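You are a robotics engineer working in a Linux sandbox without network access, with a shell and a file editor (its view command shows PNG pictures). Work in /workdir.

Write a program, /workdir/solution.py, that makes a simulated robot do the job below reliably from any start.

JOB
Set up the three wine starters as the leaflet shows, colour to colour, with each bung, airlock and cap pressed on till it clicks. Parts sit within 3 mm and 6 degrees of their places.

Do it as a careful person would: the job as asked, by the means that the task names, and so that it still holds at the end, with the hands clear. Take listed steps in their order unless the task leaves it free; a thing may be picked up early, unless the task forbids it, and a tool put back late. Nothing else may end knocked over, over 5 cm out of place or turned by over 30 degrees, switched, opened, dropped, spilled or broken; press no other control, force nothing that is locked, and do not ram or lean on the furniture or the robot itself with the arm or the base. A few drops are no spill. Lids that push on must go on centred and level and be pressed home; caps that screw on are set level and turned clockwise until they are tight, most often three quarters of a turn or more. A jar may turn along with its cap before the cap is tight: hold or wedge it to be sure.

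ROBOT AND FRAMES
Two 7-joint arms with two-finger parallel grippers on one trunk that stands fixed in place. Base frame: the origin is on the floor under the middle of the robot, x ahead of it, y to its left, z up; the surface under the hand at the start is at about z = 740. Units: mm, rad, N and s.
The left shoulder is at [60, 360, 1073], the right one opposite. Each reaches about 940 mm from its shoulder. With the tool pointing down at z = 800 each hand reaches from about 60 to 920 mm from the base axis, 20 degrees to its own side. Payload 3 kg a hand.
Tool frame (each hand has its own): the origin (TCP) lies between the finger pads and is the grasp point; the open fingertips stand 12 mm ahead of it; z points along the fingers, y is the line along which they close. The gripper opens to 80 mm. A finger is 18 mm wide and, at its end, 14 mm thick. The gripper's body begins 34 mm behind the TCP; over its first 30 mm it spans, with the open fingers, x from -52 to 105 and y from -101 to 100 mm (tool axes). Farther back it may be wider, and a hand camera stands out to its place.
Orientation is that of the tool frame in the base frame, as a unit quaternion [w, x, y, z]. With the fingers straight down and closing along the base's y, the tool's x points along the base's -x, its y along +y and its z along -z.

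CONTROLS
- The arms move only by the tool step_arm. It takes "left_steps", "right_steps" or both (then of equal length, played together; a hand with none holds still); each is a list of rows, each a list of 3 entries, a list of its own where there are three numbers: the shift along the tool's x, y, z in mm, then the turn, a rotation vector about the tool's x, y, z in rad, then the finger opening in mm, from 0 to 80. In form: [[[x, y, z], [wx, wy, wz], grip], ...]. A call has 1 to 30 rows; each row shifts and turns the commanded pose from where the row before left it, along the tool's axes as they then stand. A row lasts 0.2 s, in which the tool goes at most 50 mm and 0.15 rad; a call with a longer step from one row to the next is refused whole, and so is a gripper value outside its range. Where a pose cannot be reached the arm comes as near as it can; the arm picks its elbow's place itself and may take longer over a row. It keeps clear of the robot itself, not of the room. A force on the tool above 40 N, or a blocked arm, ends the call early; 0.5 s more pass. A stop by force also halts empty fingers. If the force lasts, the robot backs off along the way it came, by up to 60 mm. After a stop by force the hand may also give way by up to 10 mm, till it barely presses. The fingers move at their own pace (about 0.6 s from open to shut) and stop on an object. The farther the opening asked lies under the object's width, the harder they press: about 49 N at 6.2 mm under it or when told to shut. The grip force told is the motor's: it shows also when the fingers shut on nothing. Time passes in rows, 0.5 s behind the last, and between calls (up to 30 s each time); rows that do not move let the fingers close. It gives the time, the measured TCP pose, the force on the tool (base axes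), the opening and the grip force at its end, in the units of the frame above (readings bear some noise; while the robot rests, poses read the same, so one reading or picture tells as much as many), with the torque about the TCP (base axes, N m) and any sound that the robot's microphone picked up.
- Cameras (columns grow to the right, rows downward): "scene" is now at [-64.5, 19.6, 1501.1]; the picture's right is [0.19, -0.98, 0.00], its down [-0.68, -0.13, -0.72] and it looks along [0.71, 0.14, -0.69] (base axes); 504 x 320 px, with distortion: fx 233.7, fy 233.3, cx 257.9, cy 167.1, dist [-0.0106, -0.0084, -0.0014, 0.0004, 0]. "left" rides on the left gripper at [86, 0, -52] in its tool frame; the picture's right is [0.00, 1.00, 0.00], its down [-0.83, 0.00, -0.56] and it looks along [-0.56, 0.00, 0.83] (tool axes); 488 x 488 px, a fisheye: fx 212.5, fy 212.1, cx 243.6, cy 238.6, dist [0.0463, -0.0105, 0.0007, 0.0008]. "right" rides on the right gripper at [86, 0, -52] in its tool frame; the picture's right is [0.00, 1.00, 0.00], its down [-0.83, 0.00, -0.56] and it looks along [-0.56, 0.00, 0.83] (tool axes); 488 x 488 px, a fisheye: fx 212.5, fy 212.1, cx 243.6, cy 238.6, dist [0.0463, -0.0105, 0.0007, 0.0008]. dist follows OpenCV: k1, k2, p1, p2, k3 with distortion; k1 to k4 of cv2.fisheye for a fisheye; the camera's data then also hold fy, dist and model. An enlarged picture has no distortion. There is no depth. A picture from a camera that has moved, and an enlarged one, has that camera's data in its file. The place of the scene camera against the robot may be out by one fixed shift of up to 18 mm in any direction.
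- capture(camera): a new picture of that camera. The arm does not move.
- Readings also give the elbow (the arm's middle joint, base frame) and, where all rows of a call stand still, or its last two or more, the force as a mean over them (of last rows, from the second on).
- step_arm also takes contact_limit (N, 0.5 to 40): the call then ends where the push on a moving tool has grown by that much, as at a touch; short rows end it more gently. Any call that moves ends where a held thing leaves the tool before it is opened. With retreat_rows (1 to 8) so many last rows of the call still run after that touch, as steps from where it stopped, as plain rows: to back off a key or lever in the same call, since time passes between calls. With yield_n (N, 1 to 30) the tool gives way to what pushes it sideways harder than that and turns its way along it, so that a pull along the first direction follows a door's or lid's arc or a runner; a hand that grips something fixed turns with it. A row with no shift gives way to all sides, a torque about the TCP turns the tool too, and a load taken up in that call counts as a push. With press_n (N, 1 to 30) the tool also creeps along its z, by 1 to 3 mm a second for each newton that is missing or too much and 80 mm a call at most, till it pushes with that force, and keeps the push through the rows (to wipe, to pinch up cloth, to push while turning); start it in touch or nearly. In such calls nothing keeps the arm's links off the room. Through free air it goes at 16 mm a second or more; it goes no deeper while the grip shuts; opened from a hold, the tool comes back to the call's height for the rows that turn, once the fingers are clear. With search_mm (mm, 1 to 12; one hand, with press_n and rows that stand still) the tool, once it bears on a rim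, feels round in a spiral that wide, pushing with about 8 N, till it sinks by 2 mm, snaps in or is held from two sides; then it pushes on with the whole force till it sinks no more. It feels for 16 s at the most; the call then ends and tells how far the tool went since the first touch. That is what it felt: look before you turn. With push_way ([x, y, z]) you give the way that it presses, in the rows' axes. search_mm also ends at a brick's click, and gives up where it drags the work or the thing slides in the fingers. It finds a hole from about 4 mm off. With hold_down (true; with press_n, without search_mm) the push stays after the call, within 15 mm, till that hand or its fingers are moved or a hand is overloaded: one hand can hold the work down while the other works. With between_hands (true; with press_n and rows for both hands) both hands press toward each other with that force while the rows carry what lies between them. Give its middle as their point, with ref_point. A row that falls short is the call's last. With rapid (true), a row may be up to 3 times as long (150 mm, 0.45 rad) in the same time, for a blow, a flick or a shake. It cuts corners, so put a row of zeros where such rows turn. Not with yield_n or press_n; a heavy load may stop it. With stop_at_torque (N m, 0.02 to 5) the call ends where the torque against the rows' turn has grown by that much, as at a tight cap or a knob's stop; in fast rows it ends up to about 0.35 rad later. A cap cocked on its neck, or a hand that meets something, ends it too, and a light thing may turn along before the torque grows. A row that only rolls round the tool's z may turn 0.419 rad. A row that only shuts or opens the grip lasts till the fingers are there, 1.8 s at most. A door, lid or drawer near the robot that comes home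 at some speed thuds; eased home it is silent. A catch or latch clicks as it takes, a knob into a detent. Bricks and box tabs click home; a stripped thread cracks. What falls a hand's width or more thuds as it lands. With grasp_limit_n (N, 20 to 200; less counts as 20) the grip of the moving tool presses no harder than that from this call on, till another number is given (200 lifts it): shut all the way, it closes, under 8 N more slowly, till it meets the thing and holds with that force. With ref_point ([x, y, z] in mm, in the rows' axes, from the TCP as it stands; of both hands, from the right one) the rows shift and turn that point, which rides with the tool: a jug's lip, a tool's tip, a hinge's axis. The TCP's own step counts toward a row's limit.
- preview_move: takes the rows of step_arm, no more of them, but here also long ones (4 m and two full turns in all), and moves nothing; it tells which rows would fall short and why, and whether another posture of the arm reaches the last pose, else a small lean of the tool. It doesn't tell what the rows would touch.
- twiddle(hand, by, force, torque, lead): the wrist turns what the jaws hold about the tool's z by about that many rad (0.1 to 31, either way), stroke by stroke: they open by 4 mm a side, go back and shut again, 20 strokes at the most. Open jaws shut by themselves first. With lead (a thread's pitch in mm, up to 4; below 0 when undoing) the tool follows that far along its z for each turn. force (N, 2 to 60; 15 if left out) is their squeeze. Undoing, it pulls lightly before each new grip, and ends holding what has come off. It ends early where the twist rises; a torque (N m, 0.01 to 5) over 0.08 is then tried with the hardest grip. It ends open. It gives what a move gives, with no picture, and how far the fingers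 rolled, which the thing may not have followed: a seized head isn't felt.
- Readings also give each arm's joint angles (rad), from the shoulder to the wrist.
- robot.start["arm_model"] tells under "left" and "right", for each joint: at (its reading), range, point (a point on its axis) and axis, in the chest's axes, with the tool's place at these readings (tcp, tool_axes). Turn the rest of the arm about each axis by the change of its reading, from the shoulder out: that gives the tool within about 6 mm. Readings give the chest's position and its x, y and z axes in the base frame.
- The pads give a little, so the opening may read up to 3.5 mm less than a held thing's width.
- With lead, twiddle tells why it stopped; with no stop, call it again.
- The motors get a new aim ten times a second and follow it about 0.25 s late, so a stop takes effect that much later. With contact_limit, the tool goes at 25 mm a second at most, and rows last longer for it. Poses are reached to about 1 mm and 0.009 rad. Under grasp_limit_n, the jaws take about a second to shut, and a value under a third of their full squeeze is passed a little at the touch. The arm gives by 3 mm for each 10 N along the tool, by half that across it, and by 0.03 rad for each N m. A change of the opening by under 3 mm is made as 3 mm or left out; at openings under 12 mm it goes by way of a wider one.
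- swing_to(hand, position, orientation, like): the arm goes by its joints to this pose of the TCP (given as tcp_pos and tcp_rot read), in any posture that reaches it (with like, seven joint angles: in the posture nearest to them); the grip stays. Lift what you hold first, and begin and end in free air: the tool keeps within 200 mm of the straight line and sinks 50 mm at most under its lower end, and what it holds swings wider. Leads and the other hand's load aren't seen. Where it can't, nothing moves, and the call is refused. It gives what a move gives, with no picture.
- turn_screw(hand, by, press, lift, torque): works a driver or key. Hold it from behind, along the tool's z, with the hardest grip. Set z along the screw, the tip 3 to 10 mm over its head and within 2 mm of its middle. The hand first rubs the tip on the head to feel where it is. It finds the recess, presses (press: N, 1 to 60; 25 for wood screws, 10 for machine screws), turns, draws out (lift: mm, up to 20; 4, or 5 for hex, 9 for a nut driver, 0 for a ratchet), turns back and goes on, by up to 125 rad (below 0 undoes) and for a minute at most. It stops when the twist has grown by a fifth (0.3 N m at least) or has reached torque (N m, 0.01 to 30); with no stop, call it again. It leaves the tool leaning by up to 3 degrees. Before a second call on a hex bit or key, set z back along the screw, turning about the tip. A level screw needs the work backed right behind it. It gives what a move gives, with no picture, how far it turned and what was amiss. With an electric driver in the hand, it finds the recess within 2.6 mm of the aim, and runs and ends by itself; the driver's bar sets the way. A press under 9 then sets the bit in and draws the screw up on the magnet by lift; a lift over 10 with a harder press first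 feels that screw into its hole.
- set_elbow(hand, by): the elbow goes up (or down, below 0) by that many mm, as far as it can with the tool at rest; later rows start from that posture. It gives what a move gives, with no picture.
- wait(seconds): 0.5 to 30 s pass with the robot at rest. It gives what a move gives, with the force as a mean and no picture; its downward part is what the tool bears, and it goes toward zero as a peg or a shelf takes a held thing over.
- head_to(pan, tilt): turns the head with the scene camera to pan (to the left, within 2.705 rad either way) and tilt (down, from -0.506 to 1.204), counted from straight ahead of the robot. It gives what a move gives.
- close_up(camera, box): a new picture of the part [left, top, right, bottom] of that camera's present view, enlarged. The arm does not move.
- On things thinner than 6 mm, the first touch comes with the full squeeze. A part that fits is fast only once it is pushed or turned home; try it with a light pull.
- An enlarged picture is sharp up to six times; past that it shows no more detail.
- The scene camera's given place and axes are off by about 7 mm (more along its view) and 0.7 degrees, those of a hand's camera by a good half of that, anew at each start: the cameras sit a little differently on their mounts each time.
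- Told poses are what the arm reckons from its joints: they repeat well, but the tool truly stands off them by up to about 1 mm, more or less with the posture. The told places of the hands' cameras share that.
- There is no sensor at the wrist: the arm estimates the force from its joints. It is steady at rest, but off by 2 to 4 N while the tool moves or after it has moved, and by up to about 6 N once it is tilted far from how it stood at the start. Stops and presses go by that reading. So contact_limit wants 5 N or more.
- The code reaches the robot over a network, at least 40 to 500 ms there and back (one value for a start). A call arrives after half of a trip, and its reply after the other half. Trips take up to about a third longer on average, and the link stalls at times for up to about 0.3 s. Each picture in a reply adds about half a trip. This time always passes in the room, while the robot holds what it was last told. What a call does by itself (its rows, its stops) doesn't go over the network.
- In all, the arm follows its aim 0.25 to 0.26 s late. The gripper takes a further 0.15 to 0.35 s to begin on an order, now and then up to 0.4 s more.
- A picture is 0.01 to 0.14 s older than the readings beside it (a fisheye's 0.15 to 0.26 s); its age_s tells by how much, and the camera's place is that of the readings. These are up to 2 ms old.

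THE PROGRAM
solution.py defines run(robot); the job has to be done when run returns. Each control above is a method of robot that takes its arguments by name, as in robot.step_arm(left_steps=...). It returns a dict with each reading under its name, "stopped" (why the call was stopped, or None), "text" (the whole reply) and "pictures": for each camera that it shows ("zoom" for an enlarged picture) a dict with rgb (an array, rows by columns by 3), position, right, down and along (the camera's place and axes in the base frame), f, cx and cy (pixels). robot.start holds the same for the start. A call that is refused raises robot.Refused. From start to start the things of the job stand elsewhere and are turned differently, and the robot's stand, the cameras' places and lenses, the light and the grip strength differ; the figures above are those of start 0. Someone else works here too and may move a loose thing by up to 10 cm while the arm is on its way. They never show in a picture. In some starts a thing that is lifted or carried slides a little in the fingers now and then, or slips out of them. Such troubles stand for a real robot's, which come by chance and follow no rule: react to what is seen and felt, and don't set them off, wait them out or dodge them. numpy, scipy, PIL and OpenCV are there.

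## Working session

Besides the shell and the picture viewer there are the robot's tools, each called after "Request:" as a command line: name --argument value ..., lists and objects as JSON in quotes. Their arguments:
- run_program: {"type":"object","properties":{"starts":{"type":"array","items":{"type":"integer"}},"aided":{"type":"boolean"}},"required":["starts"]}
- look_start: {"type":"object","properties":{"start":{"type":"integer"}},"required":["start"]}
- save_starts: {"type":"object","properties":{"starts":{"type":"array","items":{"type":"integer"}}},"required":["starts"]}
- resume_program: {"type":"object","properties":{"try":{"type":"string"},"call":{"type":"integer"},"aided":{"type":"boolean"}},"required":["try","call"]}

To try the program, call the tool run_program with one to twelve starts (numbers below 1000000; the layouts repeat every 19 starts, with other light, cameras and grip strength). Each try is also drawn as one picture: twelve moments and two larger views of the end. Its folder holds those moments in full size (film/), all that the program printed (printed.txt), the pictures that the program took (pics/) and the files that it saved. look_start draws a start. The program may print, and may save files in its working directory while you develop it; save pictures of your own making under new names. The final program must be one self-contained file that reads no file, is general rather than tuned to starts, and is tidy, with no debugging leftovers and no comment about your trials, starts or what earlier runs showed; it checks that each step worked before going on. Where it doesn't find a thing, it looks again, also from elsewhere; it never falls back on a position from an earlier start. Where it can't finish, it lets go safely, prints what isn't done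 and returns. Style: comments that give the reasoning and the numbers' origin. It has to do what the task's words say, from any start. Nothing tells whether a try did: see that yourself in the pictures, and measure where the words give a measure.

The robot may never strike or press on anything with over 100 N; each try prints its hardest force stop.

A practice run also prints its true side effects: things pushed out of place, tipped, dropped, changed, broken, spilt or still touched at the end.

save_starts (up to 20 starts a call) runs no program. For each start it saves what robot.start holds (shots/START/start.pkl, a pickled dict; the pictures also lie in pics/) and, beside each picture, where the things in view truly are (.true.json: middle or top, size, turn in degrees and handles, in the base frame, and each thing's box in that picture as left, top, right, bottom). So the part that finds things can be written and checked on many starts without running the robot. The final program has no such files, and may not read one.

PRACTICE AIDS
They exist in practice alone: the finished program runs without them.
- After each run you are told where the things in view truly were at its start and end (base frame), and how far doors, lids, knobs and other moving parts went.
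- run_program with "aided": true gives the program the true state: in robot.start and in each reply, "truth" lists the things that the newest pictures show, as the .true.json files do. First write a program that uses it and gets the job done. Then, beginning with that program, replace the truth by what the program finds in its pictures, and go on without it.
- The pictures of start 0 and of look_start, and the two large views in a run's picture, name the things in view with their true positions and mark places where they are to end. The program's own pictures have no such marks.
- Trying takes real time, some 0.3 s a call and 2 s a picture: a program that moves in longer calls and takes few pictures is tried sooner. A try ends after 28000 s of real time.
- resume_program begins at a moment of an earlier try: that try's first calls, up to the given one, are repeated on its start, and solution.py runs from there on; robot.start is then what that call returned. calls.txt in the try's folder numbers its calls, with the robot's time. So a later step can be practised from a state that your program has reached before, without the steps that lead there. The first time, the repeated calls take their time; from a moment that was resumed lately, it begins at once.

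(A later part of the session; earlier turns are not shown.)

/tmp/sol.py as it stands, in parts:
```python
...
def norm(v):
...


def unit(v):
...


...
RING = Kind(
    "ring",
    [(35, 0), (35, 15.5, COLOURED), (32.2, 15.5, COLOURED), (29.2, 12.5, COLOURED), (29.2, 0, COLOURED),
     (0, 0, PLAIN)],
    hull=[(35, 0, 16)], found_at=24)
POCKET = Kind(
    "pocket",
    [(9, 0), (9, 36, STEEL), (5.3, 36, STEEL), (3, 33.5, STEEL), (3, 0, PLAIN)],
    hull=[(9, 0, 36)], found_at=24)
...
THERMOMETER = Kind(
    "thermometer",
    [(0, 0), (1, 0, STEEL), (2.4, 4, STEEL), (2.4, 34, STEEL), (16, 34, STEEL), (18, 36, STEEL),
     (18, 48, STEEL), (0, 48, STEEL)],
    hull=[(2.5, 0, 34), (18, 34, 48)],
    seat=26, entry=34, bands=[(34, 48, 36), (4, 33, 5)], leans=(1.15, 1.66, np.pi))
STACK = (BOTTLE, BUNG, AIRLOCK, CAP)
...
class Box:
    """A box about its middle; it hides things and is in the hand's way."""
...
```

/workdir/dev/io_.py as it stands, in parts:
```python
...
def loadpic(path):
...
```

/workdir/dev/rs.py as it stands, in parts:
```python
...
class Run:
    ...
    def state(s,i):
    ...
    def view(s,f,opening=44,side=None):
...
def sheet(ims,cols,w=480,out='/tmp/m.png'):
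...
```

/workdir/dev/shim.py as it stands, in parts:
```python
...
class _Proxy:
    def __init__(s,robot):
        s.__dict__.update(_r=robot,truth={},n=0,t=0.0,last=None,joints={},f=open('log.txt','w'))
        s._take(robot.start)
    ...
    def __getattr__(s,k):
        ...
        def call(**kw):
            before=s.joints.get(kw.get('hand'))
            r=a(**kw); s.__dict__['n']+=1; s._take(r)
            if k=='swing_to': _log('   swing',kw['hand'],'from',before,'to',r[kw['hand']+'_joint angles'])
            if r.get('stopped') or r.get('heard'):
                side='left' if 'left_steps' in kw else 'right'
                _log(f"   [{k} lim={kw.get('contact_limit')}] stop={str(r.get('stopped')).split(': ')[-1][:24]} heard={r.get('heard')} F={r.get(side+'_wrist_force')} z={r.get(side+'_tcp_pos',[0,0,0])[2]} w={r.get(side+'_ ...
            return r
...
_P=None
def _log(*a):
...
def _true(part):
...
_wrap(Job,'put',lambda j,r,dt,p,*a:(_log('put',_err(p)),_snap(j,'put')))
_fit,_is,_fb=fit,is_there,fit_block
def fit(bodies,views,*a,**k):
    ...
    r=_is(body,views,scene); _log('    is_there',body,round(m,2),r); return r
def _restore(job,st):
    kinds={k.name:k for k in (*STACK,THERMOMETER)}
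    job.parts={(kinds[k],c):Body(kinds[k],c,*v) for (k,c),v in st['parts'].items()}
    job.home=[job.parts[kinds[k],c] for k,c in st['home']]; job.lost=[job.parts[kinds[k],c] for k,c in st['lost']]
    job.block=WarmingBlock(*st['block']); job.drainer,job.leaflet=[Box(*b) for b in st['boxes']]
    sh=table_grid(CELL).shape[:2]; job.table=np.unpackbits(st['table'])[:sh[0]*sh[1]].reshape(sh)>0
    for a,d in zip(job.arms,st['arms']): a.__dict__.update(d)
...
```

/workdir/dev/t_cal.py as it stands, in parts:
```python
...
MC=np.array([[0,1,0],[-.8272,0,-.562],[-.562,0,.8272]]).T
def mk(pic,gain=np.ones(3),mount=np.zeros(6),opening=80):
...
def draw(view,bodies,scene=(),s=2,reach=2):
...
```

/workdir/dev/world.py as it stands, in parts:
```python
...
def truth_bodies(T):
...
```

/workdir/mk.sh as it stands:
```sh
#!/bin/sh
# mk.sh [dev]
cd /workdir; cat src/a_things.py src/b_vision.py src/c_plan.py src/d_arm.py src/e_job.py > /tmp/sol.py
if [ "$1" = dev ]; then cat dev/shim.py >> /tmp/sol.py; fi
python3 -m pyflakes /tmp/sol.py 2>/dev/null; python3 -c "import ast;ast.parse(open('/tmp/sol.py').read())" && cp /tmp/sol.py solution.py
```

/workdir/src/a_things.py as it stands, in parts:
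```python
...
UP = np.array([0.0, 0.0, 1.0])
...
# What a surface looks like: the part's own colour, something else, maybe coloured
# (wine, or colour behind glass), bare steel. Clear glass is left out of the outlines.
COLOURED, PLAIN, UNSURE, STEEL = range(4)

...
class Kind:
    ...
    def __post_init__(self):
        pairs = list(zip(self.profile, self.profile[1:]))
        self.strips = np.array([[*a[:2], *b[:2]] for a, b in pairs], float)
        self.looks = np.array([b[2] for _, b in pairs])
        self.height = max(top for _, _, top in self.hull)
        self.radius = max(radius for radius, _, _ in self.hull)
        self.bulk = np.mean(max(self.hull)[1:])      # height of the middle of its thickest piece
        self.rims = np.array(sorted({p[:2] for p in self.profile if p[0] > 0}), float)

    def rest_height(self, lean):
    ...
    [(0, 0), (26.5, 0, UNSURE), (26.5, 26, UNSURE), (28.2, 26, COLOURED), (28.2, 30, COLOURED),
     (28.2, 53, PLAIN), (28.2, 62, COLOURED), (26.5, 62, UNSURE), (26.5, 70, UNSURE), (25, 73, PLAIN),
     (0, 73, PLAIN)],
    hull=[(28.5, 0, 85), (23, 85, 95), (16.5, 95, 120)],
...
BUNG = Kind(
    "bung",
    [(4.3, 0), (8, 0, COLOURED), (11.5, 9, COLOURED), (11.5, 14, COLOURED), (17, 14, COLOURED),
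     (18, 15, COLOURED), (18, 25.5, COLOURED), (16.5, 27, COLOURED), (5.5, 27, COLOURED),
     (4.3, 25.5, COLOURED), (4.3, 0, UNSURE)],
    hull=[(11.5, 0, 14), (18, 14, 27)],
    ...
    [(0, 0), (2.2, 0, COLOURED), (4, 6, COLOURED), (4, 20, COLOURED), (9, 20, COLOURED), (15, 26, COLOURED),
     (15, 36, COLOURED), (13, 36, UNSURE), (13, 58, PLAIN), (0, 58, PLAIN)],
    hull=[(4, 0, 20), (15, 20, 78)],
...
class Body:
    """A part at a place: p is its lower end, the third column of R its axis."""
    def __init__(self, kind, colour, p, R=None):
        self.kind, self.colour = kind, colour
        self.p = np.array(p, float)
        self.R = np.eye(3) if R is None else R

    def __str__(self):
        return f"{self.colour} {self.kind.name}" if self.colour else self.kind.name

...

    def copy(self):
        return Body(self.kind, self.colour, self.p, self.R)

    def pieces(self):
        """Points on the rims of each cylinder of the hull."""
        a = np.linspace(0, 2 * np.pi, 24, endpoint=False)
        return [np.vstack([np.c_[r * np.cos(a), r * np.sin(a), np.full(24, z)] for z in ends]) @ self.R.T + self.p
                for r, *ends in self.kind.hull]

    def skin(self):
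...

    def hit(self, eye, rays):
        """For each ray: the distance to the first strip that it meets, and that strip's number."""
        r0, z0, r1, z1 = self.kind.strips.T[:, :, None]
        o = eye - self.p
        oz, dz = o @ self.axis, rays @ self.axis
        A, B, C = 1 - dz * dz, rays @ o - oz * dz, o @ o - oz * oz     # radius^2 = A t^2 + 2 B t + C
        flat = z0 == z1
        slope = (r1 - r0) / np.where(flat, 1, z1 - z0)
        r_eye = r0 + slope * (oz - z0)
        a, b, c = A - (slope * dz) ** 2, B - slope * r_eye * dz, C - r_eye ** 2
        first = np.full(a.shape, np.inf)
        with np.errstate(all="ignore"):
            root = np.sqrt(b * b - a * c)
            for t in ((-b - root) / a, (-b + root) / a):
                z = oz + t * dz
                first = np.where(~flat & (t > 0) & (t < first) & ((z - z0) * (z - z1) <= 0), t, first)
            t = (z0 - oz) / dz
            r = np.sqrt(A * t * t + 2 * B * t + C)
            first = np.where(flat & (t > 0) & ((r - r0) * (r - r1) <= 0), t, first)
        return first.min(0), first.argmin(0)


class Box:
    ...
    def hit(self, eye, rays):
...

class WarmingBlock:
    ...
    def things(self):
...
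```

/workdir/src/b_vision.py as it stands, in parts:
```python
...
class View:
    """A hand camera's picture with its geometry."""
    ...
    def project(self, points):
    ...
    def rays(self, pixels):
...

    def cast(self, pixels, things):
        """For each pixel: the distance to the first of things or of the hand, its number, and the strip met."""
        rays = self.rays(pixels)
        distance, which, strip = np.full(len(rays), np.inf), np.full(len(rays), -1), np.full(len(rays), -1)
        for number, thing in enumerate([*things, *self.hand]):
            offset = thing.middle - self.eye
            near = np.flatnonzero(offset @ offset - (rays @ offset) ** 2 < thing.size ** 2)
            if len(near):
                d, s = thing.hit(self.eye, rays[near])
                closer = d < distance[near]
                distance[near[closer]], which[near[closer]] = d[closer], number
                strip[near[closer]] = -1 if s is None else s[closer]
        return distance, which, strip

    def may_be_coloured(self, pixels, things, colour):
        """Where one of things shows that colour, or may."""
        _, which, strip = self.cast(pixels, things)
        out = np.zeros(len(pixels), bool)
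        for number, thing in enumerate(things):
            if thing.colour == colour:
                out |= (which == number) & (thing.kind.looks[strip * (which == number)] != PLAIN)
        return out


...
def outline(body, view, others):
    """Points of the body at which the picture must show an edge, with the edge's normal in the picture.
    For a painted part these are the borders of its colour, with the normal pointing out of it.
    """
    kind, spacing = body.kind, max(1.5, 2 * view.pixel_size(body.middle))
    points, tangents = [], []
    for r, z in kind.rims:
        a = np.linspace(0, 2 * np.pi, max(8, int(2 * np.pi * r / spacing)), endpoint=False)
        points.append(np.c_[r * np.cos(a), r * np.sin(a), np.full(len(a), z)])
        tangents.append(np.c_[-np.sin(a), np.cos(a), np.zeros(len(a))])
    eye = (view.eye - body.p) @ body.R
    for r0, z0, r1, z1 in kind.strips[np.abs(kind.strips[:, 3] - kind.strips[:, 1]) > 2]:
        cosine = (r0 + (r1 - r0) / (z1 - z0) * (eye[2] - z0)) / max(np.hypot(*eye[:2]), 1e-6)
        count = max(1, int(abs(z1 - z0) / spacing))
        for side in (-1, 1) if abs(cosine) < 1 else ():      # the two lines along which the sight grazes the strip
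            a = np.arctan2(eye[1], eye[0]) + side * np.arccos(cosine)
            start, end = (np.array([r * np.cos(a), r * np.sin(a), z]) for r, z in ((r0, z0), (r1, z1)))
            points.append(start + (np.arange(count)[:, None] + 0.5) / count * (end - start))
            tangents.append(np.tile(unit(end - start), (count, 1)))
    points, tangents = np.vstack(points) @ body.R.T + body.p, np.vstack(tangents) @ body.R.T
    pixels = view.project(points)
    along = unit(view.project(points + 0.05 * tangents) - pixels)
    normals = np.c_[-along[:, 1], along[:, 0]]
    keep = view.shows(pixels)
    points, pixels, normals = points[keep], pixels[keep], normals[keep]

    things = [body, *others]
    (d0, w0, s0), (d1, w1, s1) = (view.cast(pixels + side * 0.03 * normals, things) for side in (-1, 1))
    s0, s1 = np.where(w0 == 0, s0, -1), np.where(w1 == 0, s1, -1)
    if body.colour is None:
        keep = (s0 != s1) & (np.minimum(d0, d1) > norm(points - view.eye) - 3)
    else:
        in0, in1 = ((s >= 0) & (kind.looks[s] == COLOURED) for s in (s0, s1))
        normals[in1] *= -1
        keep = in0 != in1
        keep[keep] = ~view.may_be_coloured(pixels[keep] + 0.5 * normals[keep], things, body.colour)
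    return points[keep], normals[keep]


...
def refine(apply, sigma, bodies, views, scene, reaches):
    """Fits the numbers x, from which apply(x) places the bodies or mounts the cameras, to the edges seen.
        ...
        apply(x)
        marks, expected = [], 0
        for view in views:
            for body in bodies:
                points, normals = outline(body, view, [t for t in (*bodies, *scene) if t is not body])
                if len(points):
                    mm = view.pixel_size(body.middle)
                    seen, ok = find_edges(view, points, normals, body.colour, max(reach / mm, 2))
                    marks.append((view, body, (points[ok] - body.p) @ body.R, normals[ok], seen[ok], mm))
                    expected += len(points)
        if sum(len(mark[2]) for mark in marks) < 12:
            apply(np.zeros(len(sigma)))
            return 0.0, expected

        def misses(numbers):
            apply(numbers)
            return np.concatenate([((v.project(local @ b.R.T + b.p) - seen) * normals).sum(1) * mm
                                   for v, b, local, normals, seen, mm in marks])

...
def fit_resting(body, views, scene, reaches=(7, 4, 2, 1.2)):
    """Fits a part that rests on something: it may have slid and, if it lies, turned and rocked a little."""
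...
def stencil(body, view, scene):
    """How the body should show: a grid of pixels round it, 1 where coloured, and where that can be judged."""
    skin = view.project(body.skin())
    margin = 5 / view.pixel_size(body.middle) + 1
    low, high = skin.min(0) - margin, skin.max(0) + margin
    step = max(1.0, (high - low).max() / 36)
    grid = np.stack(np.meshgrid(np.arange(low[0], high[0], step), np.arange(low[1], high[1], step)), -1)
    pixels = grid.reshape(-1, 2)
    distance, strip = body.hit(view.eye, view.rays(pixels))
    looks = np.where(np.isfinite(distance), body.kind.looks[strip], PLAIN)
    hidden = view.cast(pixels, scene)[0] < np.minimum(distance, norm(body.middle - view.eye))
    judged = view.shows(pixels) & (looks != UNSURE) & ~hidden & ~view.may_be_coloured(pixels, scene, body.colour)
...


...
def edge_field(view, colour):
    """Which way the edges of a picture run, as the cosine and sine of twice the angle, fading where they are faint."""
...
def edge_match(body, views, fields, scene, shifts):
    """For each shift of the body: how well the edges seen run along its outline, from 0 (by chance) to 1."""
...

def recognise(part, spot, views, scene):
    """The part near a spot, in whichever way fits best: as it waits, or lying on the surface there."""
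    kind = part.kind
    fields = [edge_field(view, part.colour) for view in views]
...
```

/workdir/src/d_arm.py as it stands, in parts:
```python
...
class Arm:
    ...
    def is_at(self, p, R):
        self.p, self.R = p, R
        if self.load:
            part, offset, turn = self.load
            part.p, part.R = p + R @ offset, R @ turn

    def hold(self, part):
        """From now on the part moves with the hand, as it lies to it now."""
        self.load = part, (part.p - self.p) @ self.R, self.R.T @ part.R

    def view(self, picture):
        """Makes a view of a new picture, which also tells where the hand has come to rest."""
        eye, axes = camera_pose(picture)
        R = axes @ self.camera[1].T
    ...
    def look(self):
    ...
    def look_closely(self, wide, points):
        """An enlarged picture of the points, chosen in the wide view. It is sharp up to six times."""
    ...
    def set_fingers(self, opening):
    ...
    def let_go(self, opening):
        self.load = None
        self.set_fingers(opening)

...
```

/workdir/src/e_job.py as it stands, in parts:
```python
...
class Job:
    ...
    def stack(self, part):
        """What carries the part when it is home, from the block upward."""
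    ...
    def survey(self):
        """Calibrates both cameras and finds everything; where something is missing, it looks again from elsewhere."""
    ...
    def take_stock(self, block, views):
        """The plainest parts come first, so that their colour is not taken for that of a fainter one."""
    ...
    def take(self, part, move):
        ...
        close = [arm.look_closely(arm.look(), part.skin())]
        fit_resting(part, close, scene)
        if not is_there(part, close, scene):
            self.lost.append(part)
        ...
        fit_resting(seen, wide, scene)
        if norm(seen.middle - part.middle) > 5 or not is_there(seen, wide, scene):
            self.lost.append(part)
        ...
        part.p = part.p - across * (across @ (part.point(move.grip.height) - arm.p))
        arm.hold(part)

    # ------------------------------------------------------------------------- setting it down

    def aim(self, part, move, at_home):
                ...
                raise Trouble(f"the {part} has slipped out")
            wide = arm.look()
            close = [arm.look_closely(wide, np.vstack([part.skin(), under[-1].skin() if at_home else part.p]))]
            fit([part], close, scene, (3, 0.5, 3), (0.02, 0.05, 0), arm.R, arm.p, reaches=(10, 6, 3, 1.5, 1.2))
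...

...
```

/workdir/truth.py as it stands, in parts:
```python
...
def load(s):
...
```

```bash
cd /workdir; sed -n '/===== yellow bung/,/===== blue/p' runs/017_start8/log.txt | cut -c1-150; grep -A7 '===== blue bung' runs/017_start8/log.txt | cut -c1-150;  grep -A10 '===== yellow bung' runs/017_start5/log.txt | cut -c1-150; grep -h swing runs/017*/log.txt | cut -c1-150
cat > dev/t1.py <<'E'
exec(open('dev/rs.py').read())
def pic_at(r,n):
    L=[l.split() for l in open(r.d+'calls.txt')]; k=sum(1 for l in L[:n] if l[-1] in('capture','close_up'))
    return [f for f in r.files if not f.startswith('000')][k-1]
import re
ims=[]
for name,pat in (('017_start8','blue bung is not between'),('017_start5','yellow bung does not show'),('017_start0','blue bung does not show'),('017_start5','blue bottle is not between'),('017_start5','red bung does not show'),('017_start0','blue bung is not between')):
    r=Run(name); n=int(next(l for l in open(r.d+'log.txt') if pat in l).split()[0]); f=pic_at(r,n)
    im=cv2.imread(r.d+'pics/'+f+'.png'); ims.append(im if 'zoom' in f else im[130:370,124:364])
sheet(ims,3,480)
E
python3 dev/t1.py
```

```text
 106  176.7 ===== yellow bung
 106  176.7 plan 1.21 right slant 15 h 29.9 w 36 spins [140. 210.] to [637. 224. 870.] 0.0 cpu 0.4
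 112  191.6     fit yellow bung [ 1. 93.] moved [ 0.3 -0.7  0. ] 0.0
 112  191.6     is_there yellow bung 0.62 True
 115  196.2     fit yellow bung [ 1. 92.] moved [ 0.5 -0.1  0. ] 0.0
 115  196.2     is_there yellow bung 0.66 True
 116  198.0 taken [566.3  43.5 779.5] lean 0.0 err [-0.7  0.5 -0.5] tilt 0 age 0 w 28.7
 120  203.1     fit yellow bung [ 0.55 51.  ] moved [-1.1 -0.7 -0.4] 0.6
 120  203.1     is_there yellow bung 0.34 True
 120  203.1     fit_block 0.86 254 moved [-0.6 -1.8  0. ]
 120  203.1     fit yellow ring [  0.71 252.  ] moved [ 0.1 -0.6  0. ] 0.0
 121  204.5 aimed [635.4 220.6 917.4] lean 0.3 err [-1.6  0.6 -0.6] tilt 0 age 0 goal [636.7 221.3 870. ]
 122  207.4    [step_arm lim=6.0] stop=the force on the tool ch heard=None F=[-0.9, 1.4, -0.3] z=901.9 w=34.2
 122  207.4 lowered True [636.  221.5 884.5] lean 0.2 err [-1.   0.5 -0.5] tilt 1 age 0 over 1.0
 123  210.1    [step_arm lim=24.0] stop=the force on the tool ch heard=snap F=[-1.0, 0.5, -0.4] z=900.8 w=34.2
 123  210.1 pressed True [636.2 221.5 883.4] lean 0.5 err [-0.8  0.5 -0.6] tilt 0 age 0
 127  212.6     fit yellow bung [ 1. 91.] moved [ 1.1 -0.2  0. ] 0.0
 127  212.6     is_there yellow bung 0.65 True
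 127  212.6 put [636.7 221.3 883.5] lean 0.0 err [-0.3  1.3 -0.5] tilt 0 age 0
 127  212.6 installed yellow bung cpu 1
 127  212.6 ===== blue bung
 127  212.6 ===== blue bung
 127  212.6 plan 0.58 right slant 5 h 28.7 w 36 spins [180. 230.] to [558. 255. 870.] 0.0 cpu 0.5
 131  217.5     fit blue bung [ 0.72 90.  ] moved [-0.  -0.4  0. ] 0.0
 131  217.5     is_there blue bung 0.47 True
 134  222.1     fit blue bung [ 0. 60.] moved [0. 0. 0.] 0.0
 134  222.1     is_there blue bung 0.05 False
 134  222.1 take TROUBLE the blue bung is not between the fingers
 142  234.4     fit blue bung [  1. 183.] moved [-0.  -0.8  0. ] 0.0
 153  270.7 ===== yellow bung
 153  270.7 plan 1.17 right slant 25 h 30.7 w 36 spins [120.   0.] to [483. 132. 870.] 0.0 cpu 0.5
 159  286.6     fit yellow bung [ 1. 96.] moved [ 1.3 -2.1  0. ] 0.0
 159  286.6     is_there yellow bung 0.68 True
 162  292.3     fit yellow bung [ 0.95 95.  ] moved [ 0.7 -0.1  0. ] 0.0
 162  292.3     is_there yellow bung 0.67 True
 163  294.5 taken [ 453.3 -140.1  779.5] lean 0.0 err [ 0.3 -1.1 -0.5] tilt 0 age 0 w 27.4
 167  301.3     fit yellow bung [ 0.4 47. ] moved [ 1.2  0.  -1.6] 0.1
 167  301.3     is_there yellow bung 0.21 False
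 167  301.3 aim TROUBLE the yellow bung does not show in the fingers
 167  301.3 put TROUBLE the yellow bung does not show in the fingers
  19   35.6    swing left from [0.445, -0.777, -0.719, 2.555, -0.504, 1.267, 0.049] to [-0.389, -0.574, 0.0, 2.583, -0.002, 1.134, -0.391]
  31   71.5    swing right from [0.543, -0.85, -0.787, 2.552, -0.581, 1.318, 0.129] to [-0.394, -0.581, 0.003, 2.588, 0.002, 1.14, -0.382]
  52  109.8    swing left from [-0.654, 0.269, 0.918, 1.778, -0.091, 1.342, -2.334] to [0.147, 0.176, 0.028, 1.773, 0.11, 1.349, -2.477]
  29   61.9    swing right from [0.784, -1.073, -0.927, 2.524, -0.782, 1.485, 0.304] to [-0.398, -0.585, 0.005, 2.595, 0.003, 1.124, -0.394]
  33   73.5    swing left from [1.072, -0.449, -1.11, 2.199, -0.377, 1.255, -2.459] to [-0.141, -0.18, -0.019, 2.215, 0.024, 1.187, -2.787]
 146  248.5    swing right from [-0.389, 0.337, 1.124, 1.822, -0.396, 1.126, -2.271] to [0.586, 0.162, 0.037, 1.836, -0.063, 1.072, -2.484]
 212  366.5    swing right from [-0.351, 0.311, 1.072, 1.827, -0.375, 1.117, -2.286] to [0.581, 0.159, 0.038, 1.843, -0.073, 1.065, -2.485]
```

View /tmp/m.png

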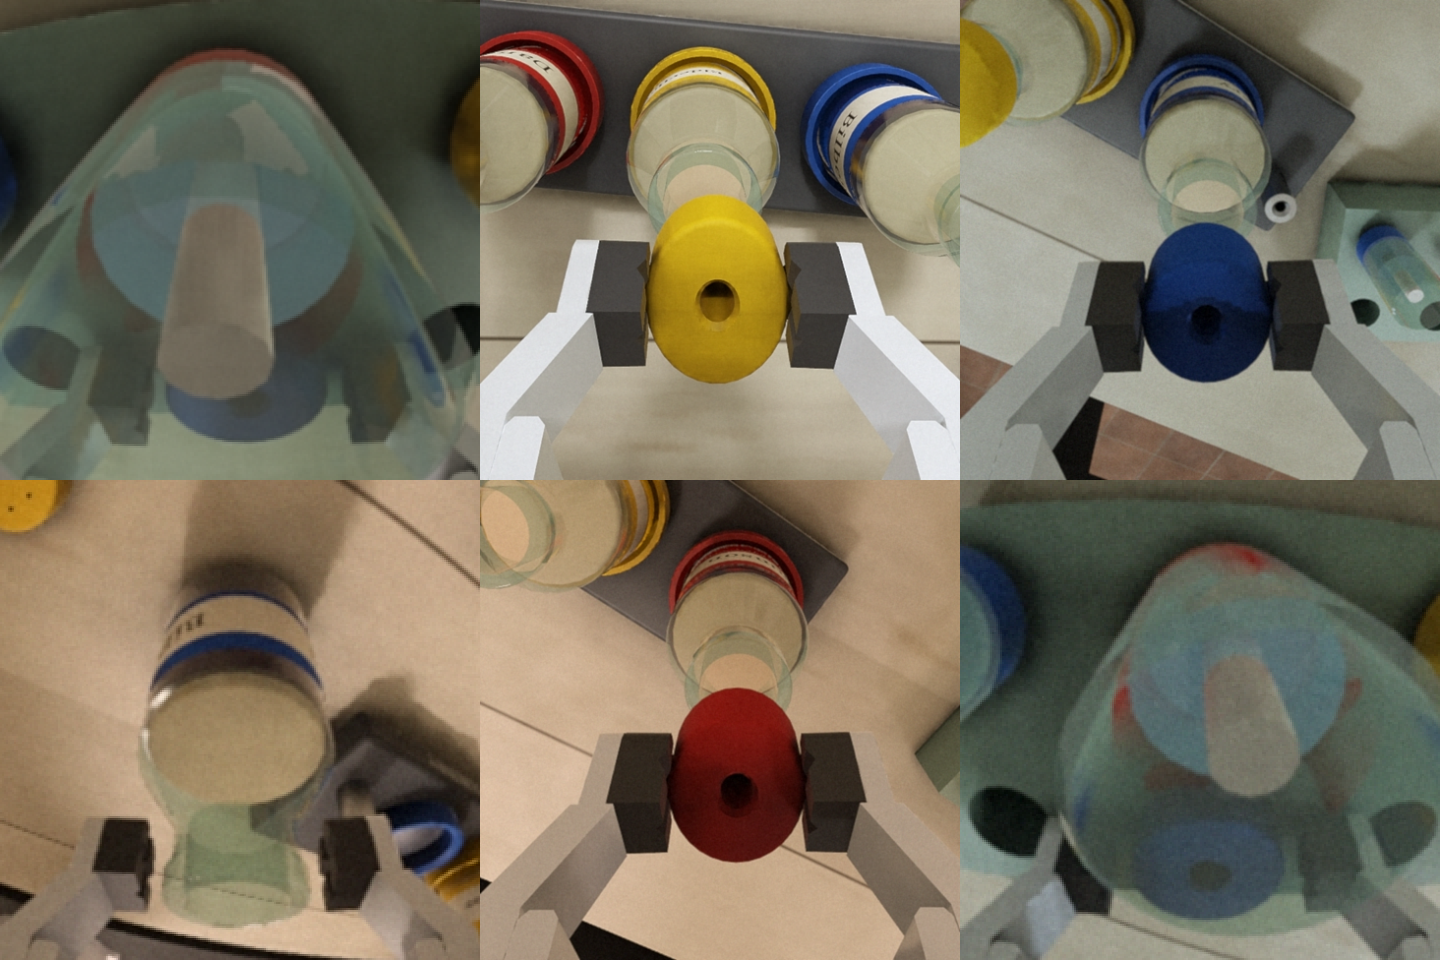

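```bash
cd /workdir && python3 - <<'E'
s=open('src/a_things.py').read()
s=s.replace('''# (wine, or colour behind glass), bare steel. Clear glass is left out of the outlines.
COLOURED, PLAIN, UNSURE, STEEL = range(4)''','''# (wine, or colour behind glass), bare steel, clear glass. Glass has no outline but dims other things.
COLOURED, PLAIN, UNSURE, STEEL, GLASS = range(5)''')
s=s.replace('''(25, 73, PLAIN),
     (0, 73, PLAIN)],''','''(25, 73, PLAIN),
     (0, 73, PLAIN), (27.5, 73, GLASS), (26, 84, GLASS), (16.5, 98, GLASS), (16.5, 120, GLASS), (0, 120, GLASS)],''')
s=s.replace('''(13, 58, PLAIN), (0, 58, PLAIN)],''','''(13, 58, PLAIN), (0, 58, PLAIN), (15, 58, GLASS), (15, 78, GLASS),
     (0, 78, GLASS)],''')
s=s.replace('''        self.R = np.eye(3) if R is None else R

    def __str__''','''        self.R = np.eye(3) if R is None else R
        self.stretch = np.ones(3)      # along the columns of R, for rubber in a grip

    def __str__''')
s=s.replace('''    def copy(self):
        return Body(self.kind, self.colour, self.p, self.R)
''','''    def copy(self):
        return Body(self.kind, self.colour, self.p, self.R)

    def to_world(self, points):
        return points * self.stretch @ self.R.T + self.p

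    def to_own(self, points):
        return (points - self.p) @ self.R / self.stretch
''')
s=s.replace('''        return [np.vstack([np.c_[r * np.cos(a), r * np.sin(a), np.full(24, z)] for z in ends]) @ self.R.T + self.p
''','''        return [self.to_world(np.vstack([np.c_[r * np.cos(a), r * np.sin(a), np.full(24, z)] for z in ends]))
''')
s=s.replace('''    def hit(self, eye, rays):
        """For each ray: the distance to the first strip that it meets, and that strip's number."""
        r0, z0, r1, z1 = self.kind.strips.T[:, :, None]
        o = eye - self.p
        oz, dz = o @ self.axis, rays @ self.axis
        A, B, C = 1 - dz * dz, rays @ o - oz * dz, o @ o - oz * oz     # radius^2 = A t^2 + 2 B t + C
''','''    def hit(self, eye, rays, glass=True):
        """For each ray: the distance to the first strip that it meets, and that strip's number."""
        r0, z0, r1, z1 = self.kind.strips[glass | (self.kind.looks != GLASS)].T[:, :, None]
        (ox, oy, oz), (dx, dy, dz) = self.to_own(eye), self.to_own(self.p + rays).T
        A, B, C = dx * dx + dy * dy, dx * ox + dy * oy, ox * ox + oy * oy     # radius^2 = A t^2 + 2 B t + C
''')
s=s.replace('''        self.rims = np.array(sorted({p[:2] for p in self.profile if p[0] > 0}), float)
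''','''        self.rims = np.array(sorted({p[:2] for p in self.profile if p[0] > 0}), float)
''')
s=s.replace('''    def hit(self, eye, rays):
        o, d =''','''    def hit(self, eye, rays, glass=True):
        o, d =''')
open('src/a_things.py','w').write(s)

s=open('src/b_vision.py').read()
s=s.replace('''    def cast(self, pixels, things):
        """For each pixel: the distance to the first of things or of the hand, its number, and the strip met."""''','''    def cast(self, pixels, things, own=None):
        """For each pixel: the distance to the first of things or of the hand, its number, and the strip met.

        The glass of the thing called own is left out.
        """''')
s=s.replace("d, s = thing.hit(self.eye, rays[near])","d, s = thing.hit(self.eye, rays[near], glass=thing is not own)")
s=s.replace('''    def may_be_coloured(self, pixels, things, colour):
        """Where one of things shows that colour, or may."""
        _, which, strip = self.cast(pixels, things)
''','''    def may_be_coloured(self, pixels, things, colour, own=None):
        """Where one of things shows that colour, or may."""
        _, which, strip = self.cast(pixels, things, own)
''')
s=s.replace("(thing.kind.looks[strip * (which == number)] != PLAIN)","np.isin(thing.kind.looks[strip * (which == number)], (COLOURED, UNSURE))")
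s=s.replace("eye = (view.eye - body.p) @ body.R\n","eye = body.to_own(view.eye)\n")
s=s.replace("points, tangents = np.vstack(points) @ body.R.T + body.p, np.vstack(tangents) @ body.R.T","points, tangents = body.to_world(np.vstack(points)), body.to_world(np.vstack(tangents)) - body.p")
s=s.replace("view.cast(pixels + side * 0.03 * normals, things) for","view.cast(pixels + side * 0.03 * normals, things, body) for")
s=s.replace("things, body.colour)\n    return points[keep]","things, body.colour, body)\n    return points[keep]")
s=s.replace("(points[ok] - body.p) @ body.R,","body.to_own(points[ok]),").replace("v.project(local @ b.R.T + b.p)","v.project(b.to_world(local))")
s=s.replace("body.hit(view.eye, view.rays(pixels))","body.hit(view.eye, view.rays(pixels), glass=False)")
open('src/b_vision.py','w').write(s)
E
cat > dev/t1.py <<'E'
exec(open('dev/rs.py').read())
def pic_at(r,n):
    L=[l.split() for l in open(r.d+'calls.txt')]; k=sum(1 for l in L[:n] if l[-1] in('capture','close_up'))
    return [f for f in r.files if not f.startswith('000')][k-1]
ims=[]
for name,pat in (('017_start5','yellow bung does not show'),('017_start0','blue bung does not show'),('017_start5','red bung does not show')):
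    r=Run(name); n=int(next(l for l in open(r.d+'log.txt') if pat in l).split()[0]); f=pic_at(r,n)
    i=max(i for i,s in enumerate(r.S) if s['what']=='taken' and s['n']<n); j=r.state(i); b=j.parts[BUNG,pat.split()[0]]
    w=[a['width'] for a in r.S[i]['arms'] if a['busy']][0]
    v=r.view(f,w); hR=v.told[1]@MC.T; hp=v.told[0]-hR@[86,0,-52]
    a=hR[:,1]; b.R=np.array([np.cross(a,UP),a,UP]).T; b.R=Rotation.from_matrix(b.R).as_matrix(); b.p=hp-30*UP
    def apply(x):
        b.p=p0+hR@x[:3]; b.stretch=np.array([1.05+x[3],0.8+x[4],1]); 
    p0=b.p.copy(); sh=refine(apply,[3,1,3,.1,.1],[b],[v],j.things(b),(8,5,3,2,1.2,1.2)); print(w,sh,b.stretch,b.stretch*36,(b.p-p0)@hR)
    ims.append(draw(v,[b],j.things(b),s=1))
sheet(ims,3,600)
E
python3 dev/t1.py
```

```text
27.4 (0.975, 80) [1.   0.76 1.  ] [35.83 27.49 36.  ] [-0.16 -0.4   1.1 ]
28.3 (0.891566265060241, 83) [1.   0.78 1.  ] [36.14 28.23 36.  ] [-1.05  0.51 -0.59]
27.4 (0.9078947368421053, 76) [0.99 0.77 1.  ] [35.61 27.85 36.  ] [-0.45  1.02  0.67]
```

View /tmp/m.png

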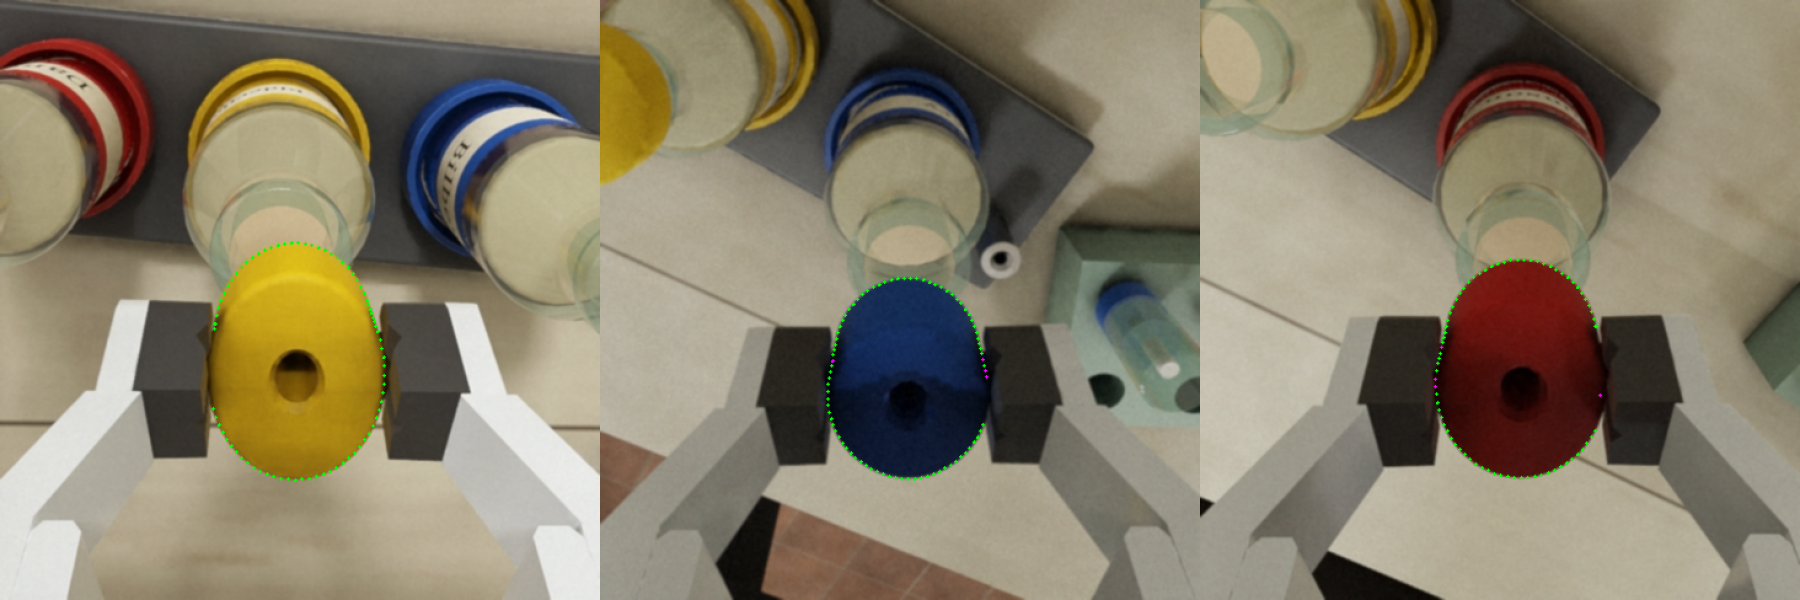

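```bash
cd /workdir && python3 - <<'E'
s=open('src/d_arm.py').read()
s=s.replace('''        """From now on the part moves with the hand, as it lies to it now."""
''','''        """From now on the part moves with the hand, as it lies to it now."""
        if part.kind is BUNG:      # its rubber is squashed to the fingers' opening
            ahead = unit(np.cross(self.R[:, 1], part.axis))
            part.R = np.array([ahead, np.cross(part.axis, ahead), part.axis]).T
            part.stretch[1] = self.width / (2 * BUNG.radius)
''')
s=s.replace('''        self.load = None
        self.set_fingers(opening)''','''        if self.load:
            self.load[0].stretch[:] = 1
        self.load = None
        self.set_fingers(opening)''')
open('src/d_arm.py','w').write(s)

s=open('src/b_vision.py').read()
s=s.replace('''def recognise(''','''def is_gone(body, views, scene):
    """Whether the body does not show although the greater part of its outline is in plain sight."""
    seen, whole = (sum(len(outline(body, view, things)[0]) for view in views) for things in (scene, []))
    return seen > 0.6 * whole and not is_there(body, views, scene)


def recognise(''')
open('src/b_vision.py','w').write(s)

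s=open('src/e_job.py').read()
s=s.replace('''        fit_resting(part, close, scene)
        if not is_there(part, close, scene):''','''        fit_resting(part, close, scene)
        if is_gone(part, close, scene):''')
s=s.replace("> 5 or not is_there(seen, wide, scene):","> 5 or is_gone(seen, wide, scene):")
s=s.replace('''            wide = arm.look()
            close = [arm.look_closely(wide, np''','''            arm.hold(part)
            wide = arm.look()
            close = [arm.look_closely(wide, np''')
open('src/e_job.py','w').write(s)

s=open('dev/shim.py').read()
a=s.index("_fit,_is,_fb="); b=s.index("def _restore")
s=s[:a]+'''_fit,_is,_fb,_vi=fit,is_there,fit_block,View.__init__
_C=[]
def _vinit(v,pic,gain,mount,pose,opening):
    _vi(v,pic,gain,mount,pose,opening); v.tag=dict(k=_P.pics,gain=np.array(gain),mount=np.array(mount),opening=opening)
View.__init__=_vinit
def _d(t):
    return (t.kind.name,t.colour,t.p.copy(),t.R.copy(),t.stretch.copy()) if isinstance(t,Body) else (t.middle,t.half,t.R)
def _rec(what,bodies,views,scene,**k):
    import inspect
    _C.append(dict(what=what,n=_P.n,by=[f.function for f in inspect.stack()[2:5]],bodies=[_d(b) for b in bodies],views=[v.tag for v in views],scene=[_d(t) for t in scene],truth=_true(bodies[0]),**k))
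def fit(bodies,views,scene,*a,**k):
    old=bodies[0].copy()
    if _P.verbose: _rec('fit',bodies,views,scene,a=a,k=k)
    r=_fit(bodies,views,scene,*a,**k)
    if _P.verbose: _log('    fit',bodies[-1],np.round(r,2),'moved',(bodies[0].middle-old.middle).round(1),round(np.degrees(norm(bodies[0].axis-old.axis)),1))
    return r
def fit_block(block,*a,**k):
    old=block.p.copy(); r=_fb(block,*a,**k); _log('    fit_block',round(r[0],2),r[1],'moved',(block.p-old).round(1)); return r
LENIENT=True
def is_there(body,views,scene):
    _rec('is',[body],views,scene); _pk.dump(_C,open('cases.pkl','wb'))
    m=edge_match(body,views,[edge_field(v,body.colour) for v in views],scene,np.zeros((1,3)))[0]
    r=_is(body,views,scene); t=_true(body); near=bool(t and _P.n-t['n']<2 and norm(body.middle-t['centre'])<4)
    _log('    is_there',body,round(m,2),r,'WRONG' if t and r!=near and body.kind is not THERMOMETER else ''); return r or (LENIENT and near)
'''+s[b:]
s=s.replace("joints={},","joints={},pics=0,").replace("s.__dict__['n']+=1;","s.__dict__['n']+=1; s.__dict__['pics']+=k in('capture','close_up');")
open('dev/shim.py','w').write(s)
E
cat >> dev/rs.py <<'E'
ALLK={k.name:k for k in (*STACK,THERMOMETER,RING,POCKET)}
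def thing(d):
    if len(d)==3: return Box(*d)
    b=Body(ALLK[d[0]],d[1],d[2],d[3]); b.stretch=d[4].copy(); return b
def cases(name):
    d=f'runs/{name}/'; fs=sorted((os.path.basename(f)[:-4] for f in glob.glob(d+'pics/*.png')),key=lambda f:int(f.split('_')[0])); fs=[f for f in fs if not f.startswith('000')]
    for c in pickle.load(open(d+'cases.pkl','rb')):
        c['files']=[d+'pics/'+fs[v['k']-1] for v in c['views']]; c['run']=name
        yield c
def load_case(c):
    V=[mk(loadpic(f),v['gain'],v['mount'],v['opening']) for f,v in zip(c['files'],c['views'])]
    B=[thing(d) for d in c['bodies']]; S=[thing(d) for d in c['scene']]
    S=[t for t in S if not(isinstance(t,Body) and any(t.kind is b.kind and t.colour==b.colour for b in B))]
    return B,V,S
E
python3 - <<'E'
exec(open('/workdir/dev/rs.py').read())
import time
for run in ['009_start8','010_start22','010_start16']:
    exec(open('dev/sv.py').read().split('RUNS=')[1].split('\n',1)[1])
    V,X,Z,blk,T=survey(run); r=type('R',(),{})(); r.start=pickle.load(open(f"shots/{run.split('start')[1]}/start.pkl",'rb'))
    j=Job(r); t=time.time(); j.take_stock(blk,V); P,O=truth_bodies(T)
    print(round(time.time()-t),[float(round(norm(b.middle-P[k.name,c].middle),1)) for (k,c),b in j.parts.items()])
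E
./mk.sh dev
```

```text
13 [1.1, 1.2, 1.1, 1.3, 1.1, 1.5, 0.7, 1.4, 0.5, 1.2, 1.6, 1.8, 19.1]
10 [0.6, 0.9, 0.8, 0.9, 0.6, 0.8, 1.0, 3.1, 2.2, 1.5, 1.2, 1.1, 15.2]
12 [0.6, 0.6, 0.9, 0.3, 0.3, 0.2, 0.6, 1.3, 1.4, 1.8, 1.8, 1.1, 1024.6]
```

Request:
run_program --starts '[5,8]' --aided true

```text
start 5: the program ran to its end; ended at 635 s after 338 calls; force stops 0; side effects: none; picture: runs/018_start5/film.png
truly, at the start (base frame, mm): bottle warming block middle [484.0, 150.0, 770.0], turned 85.0 degrees; damson starter bottle middle [629.0, 117.0, 800.0], turned 97.0 degrees; elderflower starter bottle middle [727.0, 423.0, 800.0], turned 124.0 degrees; bilberry starter bottle middle [553.0, 368.0, 800.0], turned 11.0 degrees; dial thermometer middle [537.0, -252.0, 764.0], turned -89.0 degrees; red bung middle [439.0, -243.0, 779.0], turned -97.0 degrees; red airlock middle [501.0, -198.0, 799.0], turned -97.0 degrees; red airlock cap middle [650.0, 431.0, 748.0], turned 172.0 degrees; yellow bung middle [451.0, -140.0, 779.0], turned -97.0 degrees; yellow airlock middle [494.0, -250.0, 799.0], turned -97.0 degrees; yellow airlock cap middle [573.0, 470.0, 748.0], turned -36.0 degrees; blue bung middle [445.0, -191.0, 779.0], turned -97.0 degrees; blue airlock middle [507.0, -146.0, 799.0], turned -97.0 degrees; blue airlock cap middle [672.0, 288.0, 748.0], turned -105.0 degrees; draining block middle [470.0, -220.0, 760.0], turned -97.0 degrees; leaflet middle [874.0, 72.0, 873.0], turned -89.0 degrees
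truly, at the end (base frame, mm): bottle warming block middle [484.0, 150.0, 770.0], turned 85.0 degrees; damson starter bottle middle [474.0, 46.0, 824.0], turned 97.0 degrees; elderflower starter bottle middle [482.0, 132.0, 824.0], turned 124.0 degrees; bilberry starter bottle middle [490.0, 216.0, 824.0], turned 12.0 degrees; dial thermometer middle [510.0, 275.0, 790.0], turned 141.0 degrees; red bung middle [474.0, 46.0, 884.0], turned -107.0 degrees; red airlock middle [474.0, 46.0, 916.0], turned 133.0 degrees; red airlock cap middle [474.0, 46.0, 952.0], turned 172.0 degrees; yellow bung middle [482.0, 132.0, 884.0], turned 141.0 degrees; yellow airlock middle [482.0, 132.0, 916.0], turned -85.0 degrees; yellow airlock cap middle [482.0, 132.0, 952.0], turned -36.0 degrees; blue bung middle [490.0, 216.0, 884.0], turned 92.0 degrees; blue airlock middle [490.0, 216.0, 916.0], turned 121.0 degrees; blue airlock cap middle [490.0, 216.0, 952.0], turned -103.0 degrees; draining block middle [470.0, -220.0, 760.0], turned -97.0 degrees
Trying again: the thermometer is not where it was.
The three starters and the thermometer are set up.

start 8: the program ran to its end; ended at 560 s after 346 calls; force stops 0; side effects: none; picture: runs/018_start8/film.png
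truly, at the start (base frame, mm): bottle warming block middle [619.0, 228.0, 770.0], turned 157.0 degrees; damson starter bottle middle [531.0, 430.0, 800.0], turned -3.0 degrees; elderflower starter bottle middle [706.0, 582.0, 800.0], turned -73.0 degrees; bilberry starter bottle middle [463.0, 510.0, 800.0], turned 177.0 degrees; dial thermometer middle [685.0, -108.0, 751.0], turned 164.0 degrees; red bung middle [572.0, -60.0, 779.0], turned -87.0 degrees; red airlock middle [625.0, -5.0, 799.0], turned -87.0 degrees; red airlock cap middle [377.0, 233.0, 748.0], turned 122.0 degrees; yellow bung middle [567.0, 44.0, 779.0], turned -87.0 degrees; yellow airlock middle [628.0, -57.0, 799.0], turned -87.0 degrees; yellow airlock cap middle [782.0, 402.0, 748.0], turned -163.0 degrees; blue bung middle [569.0, -8.0, 779.0], turned -87.0 degrees; blue airlock middle [623.0, 47.0, 799.0], turned -87.0 degrees; blue airlock cap middle [659.0, 405.0, 748.0], turned -83.0 degrees; draining block middle [599.0, -33.0, 760.0], turned -87.0 degrees
truly, at the end (base frame, mm): bottle warming block middle [619.0, 228.0, 770.0], turned 157.0 degrees; damson starter bottle middle [714.0, 188.0, 824.0], turned -3.0 degrees; elderflower starter bottle middle [637.0, 221.0, 824.0], turned -74.0 degrees; bilberry starter bottle middle [557.0, 255.0, 824.0], turned -174.0 degrees; dial thermometer middle [685.0, -108.0, 751.0], turned 164.0 degrees; red bung middle [714.0, 188.0, 884.0], turned -106.0 degrees; red airlock middle [714.0, 188.0, 916.0], turned -138.0 degrees; red airlock cap middle [714.0, 188.0, 952.0], turned 4.0 degrees; yellow bung middle [637.0, 221.0, 884.0], turned -13.0 degrees; yellow airlock middle [637.0, 221.0, 916.0], turned -126.0 degrees; yellow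 airlock cap middle [637.0, 221.0, 952.0], turned 106.0 degrees; blue bung middle [557.0, 255.0, 884.0], turned -37.0 degrees; blue airlock middle [557.0, 255.0, 916.0], turned -87.0 degrees; blue airlock cap middle [557.0, 255.0, 952.0], turned -83.0 degrees
Trying again: the red cap did not go into its place.
Trying again: the red cap is not where it was.
Stopped: no grip reaches the thermometer.
Not done: thermometer
```

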